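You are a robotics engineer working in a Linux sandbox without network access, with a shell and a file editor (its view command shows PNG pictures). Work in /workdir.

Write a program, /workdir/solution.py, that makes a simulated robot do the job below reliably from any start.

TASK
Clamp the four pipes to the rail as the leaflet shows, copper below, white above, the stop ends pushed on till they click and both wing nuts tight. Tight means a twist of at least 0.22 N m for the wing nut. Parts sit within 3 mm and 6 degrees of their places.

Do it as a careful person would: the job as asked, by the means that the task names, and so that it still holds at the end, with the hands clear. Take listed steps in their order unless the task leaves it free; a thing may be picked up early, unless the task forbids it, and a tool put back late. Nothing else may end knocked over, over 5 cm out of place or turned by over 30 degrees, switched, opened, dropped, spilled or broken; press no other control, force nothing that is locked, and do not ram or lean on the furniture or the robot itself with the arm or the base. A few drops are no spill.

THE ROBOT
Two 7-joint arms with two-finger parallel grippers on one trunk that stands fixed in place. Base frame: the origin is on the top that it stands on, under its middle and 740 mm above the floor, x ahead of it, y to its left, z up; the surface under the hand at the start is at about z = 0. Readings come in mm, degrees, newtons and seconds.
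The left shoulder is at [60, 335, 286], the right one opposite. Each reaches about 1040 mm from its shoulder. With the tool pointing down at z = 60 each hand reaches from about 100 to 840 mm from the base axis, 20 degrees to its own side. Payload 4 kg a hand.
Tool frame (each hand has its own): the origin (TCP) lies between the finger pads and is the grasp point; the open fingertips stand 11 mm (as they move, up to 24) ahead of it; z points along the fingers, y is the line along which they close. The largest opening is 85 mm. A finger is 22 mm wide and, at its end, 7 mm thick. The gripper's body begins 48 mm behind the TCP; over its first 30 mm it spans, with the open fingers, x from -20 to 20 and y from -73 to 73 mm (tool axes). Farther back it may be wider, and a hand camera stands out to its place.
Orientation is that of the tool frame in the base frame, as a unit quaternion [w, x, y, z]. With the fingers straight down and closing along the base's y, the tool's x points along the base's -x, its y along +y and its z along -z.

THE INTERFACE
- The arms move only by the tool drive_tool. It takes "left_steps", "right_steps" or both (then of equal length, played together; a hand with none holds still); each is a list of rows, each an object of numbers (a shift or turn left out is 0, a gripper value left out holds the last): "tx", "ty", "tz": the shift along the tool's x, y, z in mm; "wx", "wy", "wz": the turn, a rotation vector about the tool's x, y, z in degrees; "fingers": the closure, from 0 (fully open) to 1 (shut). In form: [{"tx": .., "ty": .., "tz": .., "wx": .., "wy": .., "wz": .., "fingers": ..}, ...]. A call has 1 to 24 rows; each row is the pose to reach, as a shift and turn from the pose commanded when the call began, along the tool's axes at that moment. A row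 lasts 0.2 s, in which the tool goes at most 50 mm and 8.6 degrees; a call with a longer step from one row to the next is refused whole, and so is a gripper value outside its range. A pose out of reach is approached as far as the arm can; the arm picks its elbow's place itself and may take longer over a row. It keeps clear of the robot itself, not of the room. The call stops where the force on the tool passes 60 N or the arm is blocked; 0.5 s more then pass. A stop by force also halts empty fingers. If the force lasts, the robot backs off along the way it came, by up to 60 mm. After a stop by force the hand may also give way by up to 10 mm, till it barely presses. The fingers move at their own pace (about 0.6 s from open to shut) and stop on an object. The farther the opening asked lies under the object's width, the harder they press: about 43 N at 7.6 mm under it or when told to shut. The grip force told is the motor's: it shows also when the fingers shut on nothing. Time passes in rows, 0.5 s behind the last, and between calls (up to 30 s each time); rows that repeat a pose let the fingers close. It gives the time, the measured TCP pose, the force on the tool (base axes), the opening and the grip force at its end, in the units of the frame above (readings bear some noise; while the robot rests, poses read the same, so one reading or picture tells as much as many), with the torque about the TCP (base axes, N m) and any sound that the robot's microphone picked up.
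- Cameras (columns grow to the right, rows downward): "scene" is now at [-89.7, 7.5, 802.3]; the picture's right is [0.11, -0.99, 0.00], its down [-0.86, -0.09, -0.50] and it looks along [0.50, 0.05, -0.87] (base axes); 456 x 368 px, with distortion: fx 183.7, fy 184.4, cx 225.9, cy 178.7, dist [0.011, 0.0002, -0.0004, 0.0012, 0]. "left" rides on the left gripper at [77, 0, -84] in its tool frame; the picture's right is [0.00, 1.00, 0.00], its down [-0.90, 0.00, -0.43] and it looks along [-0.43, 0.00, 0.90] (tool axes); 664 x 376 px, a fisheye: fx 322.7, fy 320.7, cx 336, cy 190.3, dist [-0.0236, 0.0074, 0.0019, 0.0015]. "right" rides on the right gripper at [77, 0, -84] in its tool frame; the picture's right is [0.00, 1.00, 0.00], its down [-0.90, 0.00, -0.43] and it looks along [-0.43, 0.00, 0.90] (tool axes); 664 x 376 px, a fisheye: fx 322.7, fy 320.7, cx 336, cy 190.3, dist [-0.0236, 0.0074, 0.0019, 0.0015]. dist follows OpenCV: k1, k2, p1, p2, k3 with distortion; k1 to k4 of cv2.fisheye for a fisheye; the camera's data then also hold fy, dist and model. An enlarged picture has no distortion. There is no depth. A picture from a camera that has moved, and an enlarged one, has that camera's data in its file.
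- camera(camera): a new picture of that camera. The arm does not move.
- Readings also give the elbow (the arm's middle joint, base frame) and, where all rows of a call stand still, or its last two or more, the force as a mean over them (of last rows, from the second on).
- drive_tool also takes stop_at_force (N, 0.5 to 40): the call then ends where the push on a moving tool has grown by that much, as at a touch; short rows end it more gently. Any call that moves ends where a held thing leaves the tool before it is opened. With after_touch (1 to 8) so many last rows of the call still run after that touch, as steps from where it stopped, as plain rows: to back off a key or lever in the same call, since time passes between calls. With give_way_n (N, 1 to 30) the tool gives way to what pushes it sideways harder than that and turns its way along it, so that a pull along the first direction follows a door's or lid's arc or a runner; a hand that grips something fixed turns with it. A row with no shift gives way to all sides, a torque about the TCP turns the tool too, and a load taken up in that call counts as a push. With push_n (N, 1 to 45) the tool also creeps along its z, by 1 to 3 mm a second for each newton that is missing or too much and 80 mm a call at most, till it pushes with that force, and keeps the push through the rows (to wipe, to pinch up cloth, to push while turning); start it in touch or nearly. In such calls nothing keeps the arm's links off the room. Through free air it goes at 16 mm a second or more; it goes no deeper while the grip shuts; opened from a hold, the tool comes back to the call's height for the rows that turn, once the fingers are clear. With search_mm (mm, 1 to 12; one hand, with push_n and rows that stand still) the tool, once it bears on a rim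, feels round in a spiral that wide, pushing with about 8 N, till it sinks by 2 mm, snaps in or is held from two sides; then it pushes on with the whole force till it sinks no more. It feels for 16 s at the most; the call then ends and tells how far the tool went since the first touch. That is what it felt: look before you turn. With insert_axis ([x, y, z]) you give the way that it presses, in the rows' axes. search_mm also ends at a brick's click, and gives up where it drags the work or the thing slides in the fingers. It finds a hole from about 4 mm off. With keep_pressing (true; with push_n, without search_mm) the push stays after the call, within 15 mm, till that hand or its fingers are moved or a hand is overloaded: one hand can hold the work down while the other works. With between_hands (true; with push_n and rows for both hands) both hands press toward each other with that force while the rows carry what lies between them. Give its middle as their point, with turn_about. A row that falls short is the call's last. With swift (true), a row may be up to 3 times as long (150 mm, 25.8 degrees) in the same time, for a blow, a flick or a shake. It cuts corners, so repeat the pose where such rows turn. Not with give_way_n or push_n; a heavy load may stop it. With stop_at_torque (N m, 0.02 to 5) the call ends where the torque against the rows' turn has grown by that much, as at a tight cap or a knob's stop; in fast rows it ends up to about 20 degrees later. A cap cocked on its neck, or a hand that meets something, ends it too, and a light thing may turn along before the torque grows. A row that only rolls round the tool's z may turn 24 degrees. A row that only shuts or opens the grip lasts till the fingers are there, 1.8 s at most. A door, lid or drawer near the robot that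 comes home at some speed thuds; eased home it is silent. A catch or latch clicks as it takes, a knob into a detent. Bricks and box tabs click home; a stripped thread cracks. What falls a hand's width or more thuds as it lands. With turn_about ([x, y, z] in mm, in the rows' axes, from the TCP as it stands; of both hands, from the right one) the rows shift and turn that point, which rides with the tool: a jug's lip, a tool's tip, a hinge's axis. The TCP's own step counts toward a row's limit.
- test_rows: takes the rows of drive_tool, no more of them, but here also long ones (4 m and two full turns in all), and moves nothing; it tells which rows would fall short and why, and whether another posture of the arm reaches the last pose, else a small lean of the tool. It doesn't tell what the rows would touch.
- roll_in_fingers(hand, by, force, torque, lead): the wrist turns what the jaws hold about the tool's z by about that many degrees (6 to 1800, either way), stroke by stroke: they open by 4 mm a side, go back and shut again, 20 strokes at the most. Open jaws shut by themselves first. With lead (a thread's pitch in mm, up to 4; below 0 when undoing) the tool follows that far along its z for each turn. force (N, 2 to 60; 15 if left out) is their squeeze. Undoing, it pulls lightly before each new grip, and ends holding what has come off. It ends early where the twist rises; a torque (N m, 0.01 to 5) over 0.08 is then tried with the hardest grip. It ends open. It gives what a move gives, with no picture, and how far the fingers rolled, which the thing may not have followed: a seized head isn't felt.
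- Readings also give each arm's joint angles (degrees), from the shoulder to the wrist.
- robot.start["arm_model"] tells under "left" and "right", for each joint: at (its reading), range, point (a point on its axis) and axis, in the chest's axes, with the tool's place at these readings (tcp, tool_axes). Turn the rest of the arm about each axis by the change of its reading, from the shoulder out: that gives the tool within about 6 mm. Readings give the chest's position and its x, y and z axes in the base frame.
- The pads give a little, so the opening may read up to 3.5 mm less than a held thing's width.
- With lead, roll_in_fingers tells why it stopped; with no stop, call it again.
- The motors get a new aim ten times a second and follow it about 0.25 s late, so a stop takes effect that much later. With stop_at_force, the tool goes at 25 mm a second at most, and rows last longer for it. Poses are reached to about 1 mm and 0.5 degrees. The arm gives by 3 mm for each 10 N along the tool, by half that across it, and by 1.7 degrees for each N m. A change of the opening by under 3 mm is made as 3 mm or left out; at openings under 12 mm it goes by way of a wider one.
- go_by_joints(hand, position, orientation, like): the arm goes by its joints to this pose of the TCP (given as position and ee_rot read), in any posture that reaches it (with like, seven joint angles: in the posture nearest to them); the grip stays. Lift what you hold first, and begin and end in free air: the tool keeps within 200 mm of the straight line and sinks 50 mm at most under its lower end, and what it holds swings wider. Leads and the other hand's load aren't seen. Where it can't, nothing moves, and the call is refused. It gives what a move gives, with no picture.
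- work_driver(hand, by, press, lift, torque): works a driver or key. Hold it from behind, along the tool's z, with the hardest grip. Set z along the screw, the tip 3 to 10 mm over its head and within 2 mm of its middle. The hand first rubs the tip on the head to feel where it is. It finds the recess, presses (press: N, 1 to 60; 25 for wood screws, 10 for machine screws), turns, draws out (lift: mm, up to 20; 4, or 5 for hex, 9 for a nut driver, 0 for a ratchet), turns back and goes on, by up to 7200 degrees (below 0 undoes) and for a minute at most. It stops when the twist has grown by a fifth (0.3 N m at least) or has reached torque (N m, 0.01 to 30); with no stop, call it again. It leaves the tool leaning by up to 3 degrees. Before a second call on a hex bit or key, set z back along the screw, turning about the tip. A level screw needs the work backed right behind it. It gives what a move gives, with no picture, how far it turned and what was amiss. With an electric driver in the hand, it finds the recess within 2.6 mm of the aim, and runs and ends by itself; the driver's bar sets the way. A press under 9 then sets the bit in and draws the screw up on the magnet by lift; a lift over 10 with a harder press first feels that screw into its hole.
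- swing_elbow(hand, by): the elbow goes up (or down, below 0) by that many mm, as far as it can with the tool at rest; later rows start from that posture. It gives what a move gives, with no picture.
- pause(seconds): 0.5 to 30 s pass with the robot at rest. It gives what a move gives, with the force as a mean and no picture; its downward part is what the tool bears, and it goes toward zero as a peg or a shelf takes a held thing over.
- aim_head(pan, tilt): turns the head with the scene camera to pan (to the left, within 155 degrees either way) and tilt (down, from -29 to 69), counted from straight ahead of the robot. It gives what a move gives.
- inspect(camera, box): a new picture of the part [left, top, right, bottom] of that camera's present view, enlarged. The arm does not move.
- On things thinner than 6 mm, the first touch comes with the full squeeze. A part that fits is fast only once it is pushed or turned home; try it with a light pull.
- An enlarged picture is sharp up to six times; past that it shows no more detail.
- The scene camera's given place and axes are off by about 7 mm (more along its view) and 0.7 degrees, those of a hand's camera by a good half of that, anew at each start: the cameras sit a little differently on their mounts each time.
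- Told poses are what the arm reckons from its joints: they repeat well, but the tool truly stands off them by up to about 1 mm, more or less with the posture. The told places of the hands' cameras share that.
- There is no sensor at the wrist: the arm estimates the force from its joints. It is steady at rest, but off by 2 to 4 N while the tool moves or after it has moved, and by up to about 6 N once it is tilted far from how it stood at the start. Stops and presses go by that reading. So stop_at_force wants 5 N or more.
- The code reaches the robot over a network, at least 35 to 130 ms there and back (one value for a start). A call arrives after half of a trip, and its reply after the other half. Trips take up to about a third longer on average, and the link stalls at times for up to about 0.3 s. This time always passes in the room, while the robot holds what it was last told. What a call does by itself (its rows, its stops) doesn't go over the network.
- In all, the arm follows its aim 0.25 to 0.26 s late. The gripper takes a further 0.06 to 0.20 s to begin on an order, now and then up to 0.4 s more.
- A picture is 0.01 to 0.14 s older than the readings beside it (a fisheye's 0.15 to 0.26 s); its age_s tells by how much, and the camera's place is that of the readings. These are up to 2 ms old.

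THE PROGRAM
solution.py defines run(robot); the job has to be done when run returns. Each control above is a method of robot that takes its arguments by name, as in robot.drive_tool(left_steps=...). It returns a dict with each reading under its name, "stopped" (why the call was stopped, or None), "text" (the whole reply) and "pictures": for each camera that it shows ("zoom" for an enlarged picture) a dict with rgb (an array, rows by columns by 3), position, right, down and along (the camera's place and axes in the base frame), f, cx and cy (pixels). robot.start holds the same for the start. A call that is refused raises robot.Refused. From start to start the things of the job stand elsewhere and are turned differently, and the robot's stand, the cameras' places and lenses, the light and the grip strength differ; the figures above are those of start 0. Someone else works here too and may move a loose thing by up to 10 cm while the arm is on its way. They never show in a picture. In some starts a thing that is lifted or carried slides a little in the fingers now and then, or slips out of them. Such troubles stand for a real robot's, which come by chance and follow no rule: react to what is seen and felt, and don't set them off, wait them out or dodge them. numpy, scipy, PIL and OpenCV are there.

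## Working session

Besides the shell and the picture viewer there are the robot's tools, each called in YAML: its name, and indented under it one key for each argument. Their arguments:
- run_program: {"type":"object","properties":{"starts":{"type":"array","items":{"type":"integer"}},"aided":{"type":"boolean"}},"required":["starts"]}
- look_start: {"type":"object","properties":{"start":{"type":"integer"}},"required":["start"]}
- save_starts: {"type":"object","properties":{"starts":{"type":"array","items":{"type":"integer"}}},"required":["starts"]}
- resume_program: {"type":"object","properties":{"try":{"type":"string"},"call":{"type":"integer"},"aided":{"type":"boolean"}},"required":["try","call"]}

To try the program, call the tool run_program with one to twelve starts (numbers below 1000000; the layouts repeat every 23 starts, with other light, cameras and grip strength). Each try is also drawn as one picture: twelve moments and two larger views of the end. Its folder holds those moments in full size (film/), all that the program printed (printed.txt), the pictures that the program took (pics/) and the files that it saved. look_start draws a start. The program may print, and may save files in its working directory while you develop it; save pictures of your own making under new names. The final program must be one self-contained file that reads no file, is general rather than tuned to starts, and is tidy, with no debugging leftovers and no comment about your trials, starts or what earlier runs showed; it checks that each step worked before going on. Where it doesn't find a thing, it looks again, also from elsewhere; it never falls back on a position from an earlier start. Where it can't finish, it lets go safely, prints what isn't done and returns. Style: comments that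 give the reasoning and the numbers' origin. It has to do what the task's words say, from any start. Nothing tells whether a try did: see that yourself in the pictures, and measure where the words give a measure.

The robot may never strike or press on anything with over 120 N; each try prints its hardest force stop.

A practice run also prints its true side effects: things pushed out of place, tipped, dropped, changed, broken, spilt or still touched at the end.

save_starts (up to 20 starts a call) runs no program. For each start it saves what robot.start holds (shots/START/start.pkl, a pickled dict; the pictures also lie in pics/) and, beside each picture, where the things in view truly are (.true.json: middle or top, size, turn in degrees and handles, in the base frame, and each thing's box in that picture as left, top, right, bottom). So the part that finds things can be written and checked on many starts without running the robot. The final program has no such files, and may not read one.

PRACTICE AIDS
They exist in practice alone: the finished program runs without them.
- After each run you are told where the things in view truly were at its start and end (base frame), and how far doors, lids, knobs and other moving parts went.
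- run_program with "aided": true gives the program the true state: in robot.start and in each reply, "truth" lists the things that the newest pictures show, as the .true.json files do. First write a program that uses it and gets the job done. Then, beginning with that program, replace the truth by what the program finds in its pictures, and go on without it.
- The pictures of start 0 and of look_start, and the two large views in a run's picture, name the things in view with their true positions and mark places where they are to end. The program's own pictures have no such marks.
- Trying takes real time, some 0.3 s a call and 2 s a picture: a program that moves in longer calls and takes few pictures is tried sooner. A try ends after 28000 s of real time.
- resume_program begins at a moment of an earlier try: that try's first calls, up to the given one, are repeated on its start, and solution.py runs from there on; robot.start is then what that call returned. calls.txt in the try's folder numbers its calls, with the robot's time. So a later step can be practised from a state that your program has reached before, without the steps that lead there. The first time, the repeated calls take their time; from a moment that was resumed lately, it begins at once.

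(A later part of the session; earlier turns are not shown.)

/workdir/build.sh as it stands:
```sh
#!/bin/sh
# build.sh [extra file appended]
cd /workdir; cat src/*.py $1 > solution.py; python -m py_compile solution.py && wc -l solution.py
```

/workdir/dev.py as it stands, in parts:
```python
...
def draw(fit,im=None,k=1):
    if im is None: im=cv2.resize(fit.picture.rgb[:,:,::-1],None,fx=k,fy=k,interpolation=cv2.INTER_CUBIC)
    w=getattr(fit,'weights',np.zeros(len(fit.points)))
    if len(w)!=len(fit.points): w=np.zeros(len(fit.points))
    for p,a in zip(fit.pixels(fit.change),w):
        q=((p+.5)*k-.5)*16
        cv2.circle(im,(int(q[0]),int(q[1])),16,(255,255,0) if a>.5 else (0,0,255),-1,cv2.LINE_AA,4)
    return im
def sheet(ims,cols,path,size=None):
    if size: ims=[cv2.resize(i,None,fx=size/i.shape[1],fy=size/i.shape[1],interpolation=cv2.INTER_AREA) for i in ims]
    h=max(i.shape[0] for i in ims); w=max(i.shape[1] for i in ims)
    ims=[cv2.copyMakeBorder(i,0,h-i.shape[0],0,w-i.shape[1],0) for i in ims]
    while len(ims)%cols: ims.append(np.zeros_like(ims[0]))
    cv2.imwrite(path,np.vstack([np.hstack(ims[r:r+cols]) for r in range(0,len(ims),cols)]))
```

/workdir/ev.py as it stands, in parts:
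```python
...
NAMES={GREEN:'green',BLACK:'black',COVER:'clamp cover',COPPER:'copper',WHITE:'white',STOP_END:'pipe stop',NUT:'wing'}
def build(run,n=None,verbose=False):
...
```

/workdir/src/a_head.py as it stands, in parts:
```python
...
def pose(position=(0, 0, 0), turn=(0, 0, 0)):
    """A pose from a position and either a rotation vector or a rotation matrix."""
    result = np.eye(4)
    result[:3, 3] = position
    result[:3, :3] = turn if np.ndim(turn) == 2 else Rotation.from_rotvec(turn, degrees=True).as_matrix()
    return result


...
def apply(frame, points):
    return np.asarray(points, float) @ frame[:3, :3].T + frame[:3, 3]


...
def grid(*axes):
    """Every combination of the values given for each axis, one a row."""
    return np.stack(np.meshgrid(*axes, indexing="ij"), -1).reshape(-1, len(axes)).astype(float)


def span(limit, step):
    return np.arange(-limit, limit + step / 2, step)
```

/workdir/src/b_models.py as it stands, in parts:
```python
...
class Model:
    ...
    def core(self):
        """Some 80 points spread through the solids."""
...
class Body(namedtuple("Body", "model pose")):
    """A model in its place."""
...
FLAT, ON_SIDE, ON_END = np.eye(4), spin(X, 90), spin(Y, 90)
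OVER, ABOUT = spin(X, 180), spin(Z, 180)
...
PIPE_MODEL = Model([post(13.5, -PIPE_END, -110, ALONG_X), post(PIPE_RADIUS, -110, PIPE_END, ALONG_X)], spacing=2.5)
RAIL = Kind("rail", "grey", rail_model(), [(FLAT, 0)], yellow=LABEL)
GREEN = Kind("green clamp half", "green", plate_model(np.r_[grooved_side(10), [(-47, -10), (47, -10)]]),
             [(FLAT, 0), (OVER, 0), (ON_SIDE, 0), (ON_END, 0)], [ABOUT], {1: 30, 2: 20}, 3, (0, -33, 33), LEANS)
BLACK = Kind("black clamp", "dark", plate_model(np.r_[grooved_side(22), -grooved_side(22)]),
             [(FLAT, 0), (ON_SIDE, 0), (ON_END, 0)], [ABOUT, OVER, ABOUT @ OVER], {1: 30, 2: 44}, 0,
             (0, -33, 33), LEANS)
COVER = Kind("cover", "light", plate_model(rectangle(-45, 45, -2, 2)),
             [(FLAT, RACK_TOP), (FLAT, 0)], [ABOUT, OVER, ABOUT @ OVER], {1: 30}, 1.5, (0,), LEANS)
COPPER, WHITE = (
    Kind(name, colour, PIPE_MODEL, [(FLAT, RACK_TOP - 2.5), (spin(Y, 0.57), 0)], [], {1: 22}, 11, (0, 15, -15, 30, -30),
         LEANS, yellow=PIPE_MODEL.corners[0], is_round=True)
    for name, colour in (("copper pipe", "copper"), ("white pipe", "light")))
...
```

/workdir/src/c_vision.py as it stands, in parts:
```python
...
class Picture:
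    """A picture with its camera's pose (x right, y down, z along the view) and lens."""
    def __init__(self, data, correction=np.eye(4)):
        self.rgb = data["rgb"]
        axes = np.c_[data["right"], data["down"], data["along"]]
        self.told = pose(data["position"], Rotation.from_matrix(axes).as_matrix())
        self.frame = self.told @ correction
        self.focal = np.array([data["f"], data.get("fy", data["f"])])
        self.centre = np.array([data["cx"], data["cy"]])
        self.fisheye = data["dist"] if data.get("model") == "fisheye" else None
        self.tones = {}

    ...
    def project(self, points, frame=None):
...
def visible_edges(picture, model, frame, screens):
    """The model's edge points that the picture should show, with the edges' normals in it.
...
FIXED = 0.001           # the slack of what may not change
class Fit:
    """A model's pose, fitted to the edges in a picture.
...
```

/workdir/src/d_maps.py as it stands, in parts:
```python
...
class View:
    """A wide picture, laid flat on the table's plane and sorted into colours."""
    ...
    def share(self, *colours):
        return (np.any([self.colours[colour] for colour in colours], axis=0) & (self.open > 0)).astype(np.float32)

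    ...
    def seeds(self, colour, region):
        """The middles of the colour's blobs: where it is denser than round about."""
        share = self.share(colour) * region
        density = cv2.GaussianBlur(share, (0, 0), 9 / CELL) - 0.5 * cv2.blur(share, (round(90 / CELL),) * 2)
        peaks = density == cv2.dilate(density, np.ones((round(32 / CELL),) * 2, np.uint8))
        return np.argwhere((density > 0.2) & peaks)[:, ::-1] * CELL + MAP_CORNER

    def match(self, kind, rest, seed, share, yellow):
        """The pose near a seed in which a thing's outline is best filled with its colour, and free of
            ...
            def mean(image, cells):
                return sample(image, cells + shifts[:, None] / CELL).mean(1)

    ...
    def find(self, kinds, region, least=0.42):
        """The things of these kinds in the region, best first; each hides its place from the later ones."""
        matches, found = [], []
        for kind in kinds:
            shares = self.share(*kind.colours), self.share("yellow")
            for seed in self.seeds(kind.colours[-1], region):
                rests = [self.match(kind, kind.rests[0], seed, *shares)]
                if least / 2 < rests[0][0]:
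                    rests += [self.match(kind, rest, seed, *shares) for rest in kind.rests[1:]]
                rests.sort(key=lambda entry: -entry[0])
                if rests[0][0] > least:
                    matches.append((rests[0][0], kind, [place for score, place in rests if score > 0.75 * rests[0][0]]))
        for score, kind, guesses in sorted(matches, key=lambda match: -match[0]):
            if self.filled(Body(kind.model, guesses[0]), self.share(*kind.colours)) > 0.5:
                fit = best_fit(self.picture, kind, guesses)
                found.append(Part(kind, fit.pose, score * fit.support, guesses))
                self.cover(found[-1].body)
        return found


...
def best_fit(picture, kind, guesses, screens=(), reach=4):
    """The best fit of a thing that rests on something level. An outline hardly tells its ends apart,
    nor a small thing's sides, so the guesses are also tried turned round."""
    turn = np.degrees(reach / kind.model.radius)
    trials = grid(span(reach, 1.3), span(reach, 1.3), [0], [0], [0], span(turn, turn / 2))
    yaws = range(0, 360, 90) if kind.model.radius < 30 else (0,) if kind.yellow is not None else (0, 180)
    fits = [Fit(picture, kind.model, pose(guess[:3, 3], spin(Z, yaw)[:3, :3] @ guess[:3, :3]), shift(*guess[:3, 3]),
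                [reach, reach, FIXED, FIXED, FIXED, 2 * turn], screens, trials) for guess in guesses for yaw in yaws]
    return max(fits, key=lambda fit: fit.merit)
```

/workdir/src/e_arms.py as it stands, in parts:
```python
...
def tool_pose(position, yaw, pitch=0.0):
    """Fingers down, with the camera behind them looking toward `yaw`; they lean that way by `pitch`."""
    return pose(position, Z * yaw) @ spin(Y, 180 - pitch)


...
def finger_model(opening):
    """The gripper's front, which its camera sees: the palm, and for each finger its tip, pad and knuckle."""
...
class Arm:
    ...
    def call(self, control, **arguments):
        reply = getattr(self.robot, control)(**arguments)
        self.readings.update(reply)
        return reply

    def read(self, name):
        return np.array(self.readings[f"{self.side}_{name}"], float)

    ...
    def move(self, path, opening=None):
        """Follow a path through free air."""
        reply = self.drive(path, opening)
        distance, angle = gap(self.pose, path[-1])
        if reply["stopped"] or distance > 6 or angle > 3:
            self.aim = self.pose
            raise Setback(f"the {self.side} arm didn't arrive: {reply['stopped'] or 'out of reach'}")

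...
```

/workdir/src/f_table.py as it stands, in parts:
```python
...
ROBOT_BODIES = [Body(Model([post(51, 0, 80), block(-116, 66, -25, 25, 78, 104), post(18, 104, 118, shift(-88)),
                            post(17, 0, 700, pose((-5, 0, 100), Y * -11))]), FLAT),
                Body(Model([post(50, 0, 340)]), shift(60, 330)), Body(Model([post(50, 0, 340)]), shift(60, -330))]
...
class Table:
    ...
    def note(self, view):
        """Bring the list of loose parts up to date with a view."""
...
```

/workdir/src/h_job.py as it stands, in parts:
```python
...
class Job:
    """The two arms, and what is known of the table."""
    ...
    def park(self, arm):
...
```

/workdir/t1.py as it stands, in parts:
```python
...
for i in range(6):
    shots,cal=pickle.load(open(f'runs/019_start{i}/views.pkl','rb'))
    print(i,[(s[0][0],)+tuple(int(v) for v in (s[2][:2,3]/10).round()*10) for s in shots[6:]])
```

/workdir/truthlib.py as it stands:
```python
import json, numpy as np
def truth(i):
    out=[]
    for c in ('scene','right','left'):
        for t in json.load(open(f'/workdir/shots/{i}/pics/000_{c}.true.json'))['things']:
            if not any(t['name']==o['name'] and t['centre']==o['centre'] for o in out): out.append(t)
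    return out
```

```bash
cd /workdir && cat > t2.py <<'E'
from ev import *
run='runs/019_start0'
shots,cal=pickle.load(open(run+'/views.pkl','rb'))
s=shots[9]
v=View(Picture(s[1],cal[s[0]][0]),ROBOT_BODIES+[Body(finger_model(s[3]),s[2])])
reg=np.ones_like(v.open)
ims=[]
for kind in (COPPER,WHITE):
  for seed in v.seeds('yellow',reg):
    sc,pl=v.match(kind,kind.rests[0],seed,v.share(*kind.colours),v.share('yellow'))
    if sc>.4:
        f=best_fit(v.picture,kind,[pl]); print(kind.name,seed,round(sc,2),pl[:3,3],f.pose[:3,3],f.support); ims.append(f)
print([ (t['centre'],t['yaw']) for t in truth(0) if 'pipe l' in t['name']])
print(COPPER.yellow.mean(0), PIPE_MODEL.core[:,0].min(),PIPE_MODEL.core[:,0].max())
im=None
for f in ims: im=draw(f,im,2)
cv2.imwrite('o.png',im)
E
python t2.py
```

```text
copper pipe [ 691.5 -112. ] 1.0 [ 646.98 -238.01   25.  ] [ 647.55 -238.1    25.  ] 0.80701756
copper pipe [630. -91.] 0.98 [ 589.51 -220.6    25.  ] [ 590.72 -218.97   25.  ] 0.8426573
white pipe [ 814.5 -154. ] 0.98 [ 762.43 -274.91   25.  ] [ 761.94 -277.35   25.  ] 0.943662
white pipe [ 753. -133.] 0.99 [ 702.46 -260.85   25.  ] [ 704.87 -257.97   25.  ] 0.9508772
white pipe [630. -91.] 0.42 [747.06 -65.33  25.  ] [752.25 -70.2   25.  ] 0.074986376
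[([592.0, -220.0, 25.0], 161.0), ([649.0, -239.0, 25.0], 161.0), ([706.0, -259.0, 25.0], 161.0), ([762.0, -278.0, 25.0], 161.0)]
[-125.    0.   -0.] -137.21272297395825 138.57685748505696
```

```bash
cd /workdir && python - <<'E'
p='src/d_maps.py'; s=open(p).read()
s=s.replace("""                rests.sort(key=lambda entry: -entry[0])
                if rests[0][0] > least:
                    matches.append((rests[0][0], kind, [place for score, place in rests if score > 0.75 * rests[0][0]]))
""","""                best = max(score for score, _ in rests)
                if best > least:
                    matches.append((best, kind, [place for score, place in rests if score > 0.75 * best]))
""")
s=s.replace("""    return max(fits, key=lambda fit: fit.merit)""","""    # The first guess is the likeliest, and another has to beat it clearly.
    return max(fits, key=lambda fit: fit.merit + (0.06 * len(fit.points) if fit in fits[:len(yaws)] else 0))""")
open(p,'w').write(s)
E
python ev.py runs/019_start[0-5]
```

```text
16s 0 6 [] green  e3.3 t1.00; white  e3.7 t0.66; extra wing n [-210.  195.] t0.26
27s 1 14 ['white pipe'] copper e15.9 t0.83; copper e17.8 t0.86; white  e3.2 t0.66; MISS white pipe [790.0, -331.0, 25.0]; wing n e2.1 t0.67 REST; extra cover [ 833. -290.] t0.54; extra wing n [ 788. -347.] t0.40; extra cover [ 739. -420.] t0.36; extra wing n [ 219. -438.] t0.33
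27s 2 14 ['white pipe'] green  e4.1 t0.83; green  e4.2 t0.95; cover e4.9 t0.95; black  e3.4 t0.64; cover e5.2 t0.91; copper e13.5 t0.79; MISS white pipe [743.0, -368.0, 25.0]; MISS white pipe [793.0, -401.0, 25.0]; wing n e3.0 t0.53; stop e e4.9 t0.83; stop e e3.0 t0.83; extra cover [ 781. -323.] t0.56; extra cover [ 692. -459.] t0.37; extra cover [ 743. -492.] t0.47; extra cover [ 788. -439.] t0.48; extra stop e [ 728. -408.] t0.36
29s 3 16 ['black clamp'] MISS black midd [-141.0, 0.0, 22.0]; wing n e3.0 t0.62 REST; extra wing n [-178.   32.] t0.37; extra wing n [-156.  -32.] t0.41
26s 4 11 [] green  e3.9 t0.80; copper e18.4 t0.70; wing n e7.7 t0.50 REST; stop e e3.8 t0.78; extra copper [ 706. -235.] t0.64
27s 5 14 ['white pipe'] copper e16.0 t0.82; copper e16.4 t0.86; MISS white pipe [837.0, -321.0, 25.0]; extra cover [ 803. -427.] t0.47
```

```bash
cd /workdir && cat > t2.py <<'E'
from ev import *
for run in ('runs/019_start2','runs/019_start1'):
  shots,cal=pickle.load(open(run+'/views.pkl','rb'))
  T,views,k=build(run,6); tr=truth(int(run[-1]))
  for j,s in enumerate(shots[:9]):
    T.loose=[]
    v=View(Picture(s[1],cal[s[0]][0]),ROBOT_BODIES+[Body(finger_model(s[3]),s[2])]); T.note(v)
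    out=[]
    for p in T.loose:
        c=[t for t in tr if t['name'].startswith(NAMES[p.kind]) and np.linalg.norm(p.pose[:2,3]-t['centre'][:2])<25]
        if c: out.append(f"{p.kind.name[:3]}{(p.pose[:3,3]-c[0]['centre']).round().astype(int)}")
    print(j,s[0],s[2][:3,3].round(),round(s[1]['age_s'],2),' '.join(out))
E
python t2.py
```

```text
0 left [560. 170. 340.] 0.22 cop[  1  -7 -13] cop[  1  -8 -13] gre[3 5 0] cov[3 4 0] cov[3 4 0] bla[1 3 0] sto[0 3 0] sto[-1  5  0]
1 left [330. 230. 359.] 0.22 gre[0 3 0] gre[1 2 0] gre[1 2 0] cov[1 2 0] cov[1 2 0] bla[0 2 0] bla[1 4 0] sto[-2  5  0] win[3 3 2] win[-2  5  2]
2 left [210. 130. 360.] 0.22 gre[ 4 -1  0] gre[ 5 -1  0] gre[4 0 0] gre[ 2 -1  0] cov[ 4 -2  0] cov[ 5 -2  0] bla[3 0 0] bla[ 4 -2  0] win[ 9 15  0]
3 right [ 560. -170.  340.] 0.19 cop[1 0 0] cop[  4  -2 -13] bla[ 3 -1  0] sto[1 1 1] win[-1  4  0]
4 right [ 330. -230.  360.] 0.2 gre[ 3 -2  0] cov[3 0 0] cov[3 0 0] bla[ 2 -2  0] sto[2 0 0] win[2 0 0] win[0 2 0]
5 right [ 210. -130.  360.] 0.19 gre[ 1 -1  0] gre[2 0 0] gre[ 0 -1  0] bla[1 0 0] bla[2 0 0] sto[1 1 0] win[-2  2  0]
6 left [249. 300. 260.] 0.21 gre[0 5 0] gre[2 4 0] gre[-1  3  0] gre[3 4 0] cov[1 1 0] cov[1 1 0] win[7 3 2]
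7 left [300.  -0. 259.] 0.23 gre[ 2 -1  0] gre[4 2 0] gre[ 4 -1  0] gre[ 4 -1  0] cov[3 0 0] bla[3 1 0] bla[ 2 -1  0] cov[-14  -6   0] win[0 2 0] win[3 2 0]
8 left [480.  60. 259.] 0.21 gre[ 5 -1  0] gre[3 0 0] gre[ 4 -1  0] gre[ 5 -1  0] bla[4 2 0] cov[3 0 0] bla[2 0 0] sto[3 0 0]
0 left [560. 169. 340.] 0.17 cop[  5 -12 -13] cop[  3  -9 -13] whi[ 1 -3  0] gre[ 2 -1  0] gre[1 0 0] cov[0 1 0] cov[1 1 0] sto[ 0 -1  0] win[0 0 0] win[1 1 0]
1 left [329. 230. 359.] 0.18 gre[0 1 0] gre[ 0 -1  0] gre[0 0 0] gre[ 0 -1  0] cov[1 1 0] cov[0 1 0] bla[ 0 -1  0] win[0 0 0] win[-1  0  2]
2 left [210. 130. 359.] 0.17 gre[ 1 -2  0] gre[ 0 -1  0] gre[ 1 -2  0] gre[ 0 -1  0] cov[ 1 -1  0] cov[ 0 -1  0] bla[ 1 -1  0] win[ 0 -1  0] win[-1 -1  2]
3 right [ 560. -170.  339.] 0.2 cop[2 0 0] cop[1 2 0] gre[2 1 0] sto[1 1 0] sto[2 1 0] win[2 0 0] win[4 0 2]
4 right [ 330. -231.  360.] 0.19 gre[2 0 0] gre[3 0 0] gre[2 1 0] gre[3 1 0] cov[2 2 0] bla[1 1 0] cov[3 1 0] sto[1 1 0] win[2 0 0]
5 right [ 210. -130.  360.] 0.18 cop[2 0 0] cop[ 0 -1  0] gre[1 0 0] gre[1 1 0] bla[0 1 0] sto[0 0 0] win[ 0 -1  2] win[11 -5  2]
6 left [250. 300. 260.] 0.19 gre[0 1 0] gre[0 1 0] gre[1 0 0] cov[1 1 0] cov[0 0 0] bla[11  4  0]
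7 left [299.  -1. 260.] 0.19 gre[ 0 -2  0] gre[ 0 -3  0] gre[ 0 -4  0] gre[ 0 -2  0] bla[-9 -6  0] win[-1 -1  0]
8 left [480.  60. 260.] 0.18 gre[ 1 -2  0] gre[ 1 -2  0] gre[10 -5  0] bla[-1 -1  0] win[ 0 -1  0] win[ 0 -3  2]
```

```bash
cd /workdir && cat > t2.py <<'E'
from ev import *
for i in range(6):
  run=f'runs/019_start{i}'
  shots,cal=pickle.load(open(run+'/views.pkl','rb'))
  out={'left':[], 'right':[]}
  for j,s in enumerate(shots):
    P=Picture(s[1],cal[s[0]][0]); R=cal[s[0]][1]
    f=Fit(P,RAIL.model,R,R,[6,6,FIXED,FIXED,FIXED,1],[Body(finger_model(s[3]),s[2])],grid(span(7,1),span(7,1),[0],[0],[0],[0]))
    if f.support>.5 and len(f.points)>250:
        d=(f.pose-R)[:3,3]; r=P.frame[:3,0]; dn=np.cross(r,Z)
        out[s[0]].append(f"({d@r:.1f},{d@dn:.1f})")
  for k in out: 
    s=[s for s in shots if s[0]==k][0][1]
    print(i,k,' '.join(out[k]),s['cx'],s['cy'])
E
python t2.py; ls runs/019_start2/pics | head -30; cat runs/019_start2/pics/*zoom*.json | head -c 900
```

```text
0 left (-1.1,-2.2) (-1.0,-2.3) (-2.3,-0.8) (-1.0,-0.4) (-0.5,-1.5) (-3.8,-3.2) 336.0 190.3
0 right (-0.0,-0.7) (-0.5,0.1) (-0.3,-1.1) (0.4,-1.7) (-1.1,-0.7) (-0.1,-0.3) (-0.0,-0.5) 336.0 190.3
1 left (0.0,-0.0) (-0.1,-0.3) (-0.4,-0.6) (-0.4,0.2) (-0.5,-1.0) (-0.5,-0.5) (-1.9,-1.9) (-0.8,-0.6) 336.0 190.3
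1 right (-0.5,-0.8) (-0.3,-0.9) (-0.4,-0.5) (0.3,-1.1) (1.4,-3.7) 336.0 190.3
2 left (-5.1,1.0) (-2.5,1.3) (-1.5,-1.3) (-3.5,2.4) (-0.3,-0.5) (-0.8,0.3) (4.5,-1.6) (-1.7,2.3) 336.0 190.3
2 right (-0.9,-1.4) (-0.3,-1.3) (-1.1,-1.4) (1.8,-1.9) 336.0 190.3
3 left (-0.7,1.1) (-0.4,-1.0) (-0.6,0.5) (-0.1,-0.5) (0.2,-1.2) 336.0 190.3
3 right (-0.3,-0.6) (-1.1,-1.2) (-1.4,-1.4) (-0.6,-0.6) (-0.3,-0.7) (-0.3,-0.9) (-0.0,-0.4) 336.0 190.3
4 left (-2.0,-0.2) (0.2,-1.2) (-0.3,-1.5) (0.2,0.3) (-0.8,-0.7) (-1.1,-0.2) (2.9,-1.0) (-0.6,-0.6) (-1.7,0.0) 336.0 190.3
4 right (-0.7,-0.1) (0.2,1.2) (-1.2,-0.3) (1.1,0.8) (-2.1,-0.5) (-0.2,-0.8) (0.9,-1.3) (0.6,0.9) (2.6,-1.9) 336.0 190.3
5 left (-0.5,1.6) (-0.3,1.5) (-0.2,-1.5) (-0.5,2.7) (-0.3,-0.6) (-0.2,-0.4) (-1.8,-3.4) (0.5,0.2) 336.0 190.3
5 right (-0.7,-1.5) (0.1,-0.6) (-0.6,-0.2) (1.5,-2.3) 336.0 190.3
000_left.json
000_left.png
000_right.json
000_right.png
000_scene.json
000_scene.png
009_left.json
009_left.png
012_left.json
012_left.png
016_left.json
016_left.png
023_right.json
023_right.png
027_right.json
027_right.png
031_right.json
031_right.png
036_zoom.json
036_zoom.png
040_zoom.json
040_zoom.png
043_zoom.json
043_zoom.png
047_zoom.json
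047_zoom.png
056_zoom.json
056_zoom.png
068_zoom.json
068_zoom.png
{"position": [310.1, -156.1, 350.8], "right": [-0.9703, 0.2419, 0.0044], "down": [0.2388, 0.9548, 0.1772], "along": [0.0387, 0.1729, -0.9842], "f": 540.1, "cx": 567.8, "cy": 407.4, "age_s": 0.199}{"position": [616.1, -105.0, 287.7], "right": [-0.324, -0.9461, 0.0008], "down": [-0.772, 0.2649, 0.5777], "along": [-0.5467, 0.1865, -0.8163], "f": 464.9, "cx": 105.7, "cy": 405.9, "age_s": 0.212}{"position": [517.2, -221.4, 360.4], "right": [0.9452, -0.3265, -0.0019], "down": [-0.3264, -0.9452, 0.0029], "along": [-0.0028, -0.0021, -1.0], "f": 585.1, "cx": 561.3, "cy": 398.1, "age_s": 0.193}{"position": [276.3, -207.6, 311.5], "right": [0.4052, 0.9143, -0.0011], "down": [0.8249, -0.365, 0.4317], "along": [0.3944, -0.1757, -0.902], "f": 475.9, "cx": 108.8, "cy": 412.1, "age_s": 0.207}{"position": [397.5, -38.6, 349.2], "right": [0.0509, 0.9987, 0.0051], "down": [0.9826, -0.051, 0.1782], "along":
```

```bash
cd /workdir && cat > t2.py <<'E'
from ev import *
for i in range(6):
  run=f'runs/019_start{i}'
  shots,cal=pickle.load(open(run+'/views.pkl','rb'))
  for k in ('left','right'):
    s=[s for s in shots if s[0]==k][0][1]; print(i,k,s['f'],s['fy'],s['cx'],s['cy'],s['dist'])
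E
python t2.py
cat > x_dbg.py <<'E'
def run(robot):
    import pickle
    job=Job(robot); arm=job.arms[0]; out=[]
    arm.move([tool_pose((400,500,380),180)])  if False else None
    job.park(job.arms[1])
    for goal in (tool_pose((560,-20,340),180,-15),tool_pose((330,30,340),180,-15),tool_pose((330,-100,300),90,-15),tool_pose((430,-100,200),120,0)):
        arm.move([goal])
        for k in range(3):
            d=arm.call("camera", camera=arm.side)["pictures"][arm.side]; out.append(('w',d,arm.pose)); print(arm.readings['time_s'],d['age_s'],arm.read('position'),arm.read('ee_rot'))
            if k==1: arm.call('pause',seconds=1)
        for box in ([0,0,664,376],[200,60,460,300]):
            d=arm.call("inspect", camera=arm.side,box=box)["pictures"]['zoom']; out.append(('z',d,arm.pose))
    pickle.dump(out,open('lag.pkl','wb'))
E
./build.sh x_dbg.py
```

```text
0 left 322.7 320.7 336.0 190.3 [-0.02  0.01  0.    0.  ]
0 right 322.7 320.7 336.0 190.3 [-0.02  0.01  0.    0.  ]
1 left 322.7 320.7 336.0 190.3 [-0.02  0.01  0.    0.  ]
1 right 322.7 320.7 336.0 190.3 [-0.02  0.01  0.    0.  ]
2 left 322.7 320.7 336.0 190.3 [-0.02  0.01  0.    0.  ]
2 right 322.7 320.7 336.0 190.3 [-0.02  0.01  0.    0.  ]
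3 left 322.7 320.7 336.0 190.3 [-0.02  0.01  0.    0.  ]
3 right 322.7 320.7 336.0 190.3 [-0.02  0.01  0.    0.  ]
4 left 322.7 320.7 336.0 190.3 [-0.02  0.01  0.    0.  ]
4 right 322.7 320.7 336.0 190.3 [-0.02  0.01  0.    0.  ]
5 left 322.7 320.7 336.0 190.3 [-0.02  0.01  0.    0.  ]
5 right 322.7 320.7 336.0 190.3 [-0.02  0.01  0.    0.  ]
1165 solution.py
```

run_program:
  starts: [2]

```text
start 2: the program ran to its end; ended at 25 s after 32 calls; force stops 0; side effects: none; picture: runs/021_start2/film.png
truly, at the start (base frame, mm): green clamp half middle [162.0, -9.0, 10.0], turned 128.0 degrees; black middle clamp middle [235.0, -81.0, 22.0], turned -169.0 degrees; green clamp half middle [128.0, 52.0, 10.0], turned 127.0 degrees; clamp cover plate middle [279.0, 124.0, 16.0], turned 109.0 degrees; green clamp half middle [306.0, 24.0, 10.0], turned 159.0 degrees; black middle clamp middle [495.0, 77.0, 22.0], turned 9.0 degrees; green clamp half middle [100.0, 170.0, 10.0], turned 122.0 degrees; clamp cover plate middle [257.0, 188.0, 16.0], turned 109.0 degrees; copper pipe length middle [643.0, -301.0, 25.0], turned 147.0 degrees; copper pipe length middle [693.0, -335.0, 25.0], turned 147.0 degrees; white pipe length middle [743.0, -368.0, 25.0], turned 147.0 degrees; white pipe length middle [793.0, -401.0, 25.0], turned 147.0 degrees; wing nut middle [315.0, -201.0, 9.0], turned -51.0 degrees; wing nut middle [197.0, 236.0, 9.0], turned -93.0 degrees; pipe stop end middle [548.0, -250.0, 14.0], turned 134.0 degrees; pipe stop end middle [757.0, -155.0, 14.0], turned 8.0 degrees
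truly, at the end (base frame, mm): green clamp half middle [162.0, -9.0, 10.0], turned 128.0 degrees; black middle clamp middle [235.0, -81.0, 22.0], turned -169.0 degrees; green clamp half middle [128.0, 52.0, 10.0], turned 127.0 degrees; clamp cover plate middle [279.0, 124.0, 16.0], turned 109.0 degrees; green clamp half middle [306.0, 24.0, 10.0], turned 159.0 degrees; black middle clamp middle [495.0, 77.0, 22.0], turned 9.0 degrees; green clamp half middle [100.0, 170.0, 10.0], turned 122.0 degrees; clamp cover plate middle [257.0, 188.0, 16.0], turned 109.0 degrees; copper pipe length middle [643.0, -301.0, 25.0], turned 147.0 degrees; copper pipe length middle [693.0, -335.0, 25.0], turned 147.0 degrees; white pipe length middle [743.0, -368.0, 25.0], turned 147.0 degrees; white pipe length middle [793.0, -401.0, 25.0], turned 147.0 degrees; wing nut middle [315.0, -201.0, 9.0], turned -51.0 degrees; wing nut middle [197.0, 236.0, 9.0], turned -93.0 degrees; pipe stop end middle [548.0, -250.0, 14.0], turned 134.0 degrees; pipe stop end middle [757.0, -155.0, 14.0], turned 8.0 degrees
11.3 0.211 [560.4 -19.8 340.4] [ 0.001  0.992 -0.001  0.13 ]
11.3 0.238 [560.4 -19.8 340.4] [ 0.001  0.992 -0.001  0.13 ]
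13.0 0.222 [560.4 -19.7 340.4] [ 0.001  0.992 -0.001  0.13 ]
15.0 0.212 [329.6  30.7 339.6] [ 0.002  0.991 -0.001  0.131]
15.0 0.215 [329.6  30.7 339.6] [ 0.002  0.991 -0.001  0.131]
16.7 0.223 [330.   30.6 339.5] [ 0.001  0.992 -0.001  0.13 ]
19.8 0.211 [ 330.1 -100.3  299.7] [-0.094 -0.701  0.701 -0.092]
19.8 0.224 [ 330.1 -100.3  299.7] [-0.094 -0.701  0.701 -0.092]
21.5 0.242 [ 329.9 -100.1  299.9] [-0.094 -0.701  0.701 -0.092]
23.5 0.232 [430.1 -99.5 199.6] [-0.002  0.866 -0.499  0.001]
23.5 0.235 [430.1 -99.5 199.6] [-0.002  0.866 -0.499  0.001]
25.2 0.243 [429.9 -99.5 200.1] [-0.002  0.866 -0.5    0.002]
```

```bash
cd /workdir && cat > t2.py <<'E'
from ev import *
shots,cal=pickle.load(open('runs/019_start2/views.pkl','rb'))
out=pickle.load(open('runs/021_start2/lag.pkl','rb'))
R=cal['left'][1]
for kind,d,tool in out:
    P=Picture(d,cal['left'][0])
    f=Fit(P,RAIL.model,R,R,[6,6,FIXED,FIXED,FIXED,1],[Body(finger_model(85),tool)],grid(span(7,1),span(7,1),[0],[0],[0],[0]))
    dd=(f.pose-R)[:3,3]; r=P.frame[:3,0]; dn=np.cross(r,Z)
    g=Fit(P,RAIL.model,f.pose,f.pose,[6,6,6,1,1,1],[Body(finger_model(85),tool)])
    print(kind,P.rgb.shape[:2],f"({dd@r:.1f},{dd@dn:.1f}) yaw {f.change[5]:.2f} sup {f.support:.2f}",g.change,round(g.support,2), P.project(R[:3,3]).round(), d['f'],d['cx'],d['cy'])
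E
python t2.py
```

```text
w (376, 664) (-1.8,-1.5) yaw 0.22 sup 0.67 [ 0.27  0.82 -1.41  0.66  0.2   0.12] 0.66 [421. 268.] 322.7 336.0 190.3
w (376, 664) (-1.9,-1.4) yaw 0.21 sup 0.67 [ 0.26  0.86 -1.49  0.7   0.2   0.11] 0.66 [421. 268.] 322.7 336.0 190.3
w (376, 664) (-2.4,-0.9) yaw 0.09 sup 0.65 [ 0.32  1.17 -2.08  0.96  0.14  0.12] 0.65 [421. 267.] 322.7 336.0 190.3
z (664, 664) (-2.6,-0.4) yaw -0.11 sup 0.54 [ 0.24  2.19 -4.01  1.8   0.35  0.27] 0.56 [375. 371.] 154.8 331.8 331.8
z (664, 664) (-1.6,0.1) yaw 0.11 sup 0.63 [-0.04  0.06  0.12  0.23  0.21  0.07] 0.63 [550. 544.] 725.7 349.3 361.4
w (376, 664) (-1.6,0.2) yaw 0.01 sup 0.51 [-0.29  0.17 -1.18 -0.12 -0.14  0.01] 0.53 [462. 115.] 322.7 336.0 190.3
w (376, 664) (-1.6,0.0) yaw 0.03 sup 0.52 [-0.26  0.15 -0.99 -0.09 -0.22 -0.02] 0.54 [462. 115.] 322.7 336.0 190.3
w (376, 664) (-1.2,0.1) yaw -0.10 sup 0.53 [-0.22  0.13 -0.86 -0.11  0.06  0.03] 0.55 [462. 115.] 322.7 336.0 190.3
z (664, 664) (-1.4,0.6) yaw -0.16 sup 0.59 [-0.72  0.65 -2.99  1.19  1.01 -0.1 ] 0.58 [397. 293.] 154.8 331.8 331.8
z (664, 664) (0.0,0.5) yaw 0.05 sup 0.82 [-0.09  0.06 -0.28  0.04  0.1   0.01] 0.82 [657. 178.] 725.7 349.3 361.4
w (376, 664) (-1.2,-0.7) yaw 0.16 sup 0.70 [ 0.02  0.01  0.12  0.02 -0.03  0.  ] 0.7 [268. 141.] 322.7 336.0 190.3
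w (376, 664) (-1.0,-0.5) yaw 0.13 sup 0.70 [ 0.01  0.02  0.24  0.06 -0.17  0.02] 0.7 [268. 141.] 322.7 336.0 190.3
w (376, 664) (-1.1,-0.6) yaw 0.05 sup 0.69 [ 0.05  0.02  0.36  0.01 -0.04  0.  ] 0.69 [268. 141.] 322.7 336.0 190.3
z (664, 664) (-0.5,-0.4) yaw -0.04 sup 0.73 [ 0.69  0.17  3.97 -0.11 -0.83  0.05] 0.72 [298. 307.] 154.8 331.8 331.8
z (664, 664) (-0.5,-0.3) yaw 0.05 sup 0.81 [ 0.02  0.02  0.36  0.05  0.09 -0.01] 0.82 [192. 246.] 725.7 349.3 361.4
w (376, 664) (-0.8,-0.6) yaw -0.15 sup 0.70 [-0.21 -0.05  0.67 -0.03 -0.11 -0.03] 0.72 [380. 100.] 322.7 336.0 190.3
w (376, 664) (-0.6,-0.6) yaw -0.11 sup 0.72 [-0.69 -0.07  1.35  0.03 -0.07 -0.04] 0.71 [380. 101.] 322.7 336.0 190.3
w (376, 664) (-0.9,-0.7) yaw -0.07 sup 0.68 [-0.3  -0.07  1.07 -0.   -0.14 -0.02] 0.7 [380. 100.] 322.7 336.0 190.3
z (664, 664) (-0.5,-0.2) yaw -0.01 sup 0.76 [-0.02  0.05 -0.43 -0.02 -0.17 -0.03] 0.77 [354. 287.] 154.8 331.8 331.8
z (664, 664) (-0.0,0.4) yaw 0.03 sup 0.78 [ 0.4   0.04 -0.58 -0.1   0.27 -0.03] 0.78 [452. 151.] 725.7 349.3 361.4
```

```bash
cd /workdir && sed -i 's|self.centre = np.array(\[data\["cx"\], data\["cy"\]\])|self.centre = np.array([data["cx"], data["cy"]]) - 0.5     # told from the corner, not the middle, of a pixel|' src/c_vision.py && cat > t2.py <<'E'
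from ev import *
shots,cal=pickle.load(open('runs/019_start2/views.pkl','rb'))
ims=[]
for j in (2,8):
    s=shots[j]; P=Picture(s[1],cal['left'][0]); k=2
    im=cv2.resize(P.rgb[:,:,::-1],None,fx=k,fy=k,interpolation=cv2.INTER_CUBIC)
    B=[(RAIL.model,cal['left'][1])]
    for t in truth(2):
        for kind in (GREEN,BLACK,COVER):
            if t['name'].startswith(NAMES[kind]): B.append((kind.model,pose(t['centre'],Z*(t['yaw']-90))@(OVER if t['tilt']>90 else FLAT)))
    for m,pl in B:
        pts,_=visible_edges(P,m,pl,[])
        for p in P.project(apply(pl,pts)):
            q=((p+.5)*k-.5); cv2.circle(im,(int(round(q[0])),int(round(q[1]))),0,(0,0,255),-1)
    ims.append(im)
sheet(ims,1,'o.png')
E
python t2.py
```

```text
(no output)
```

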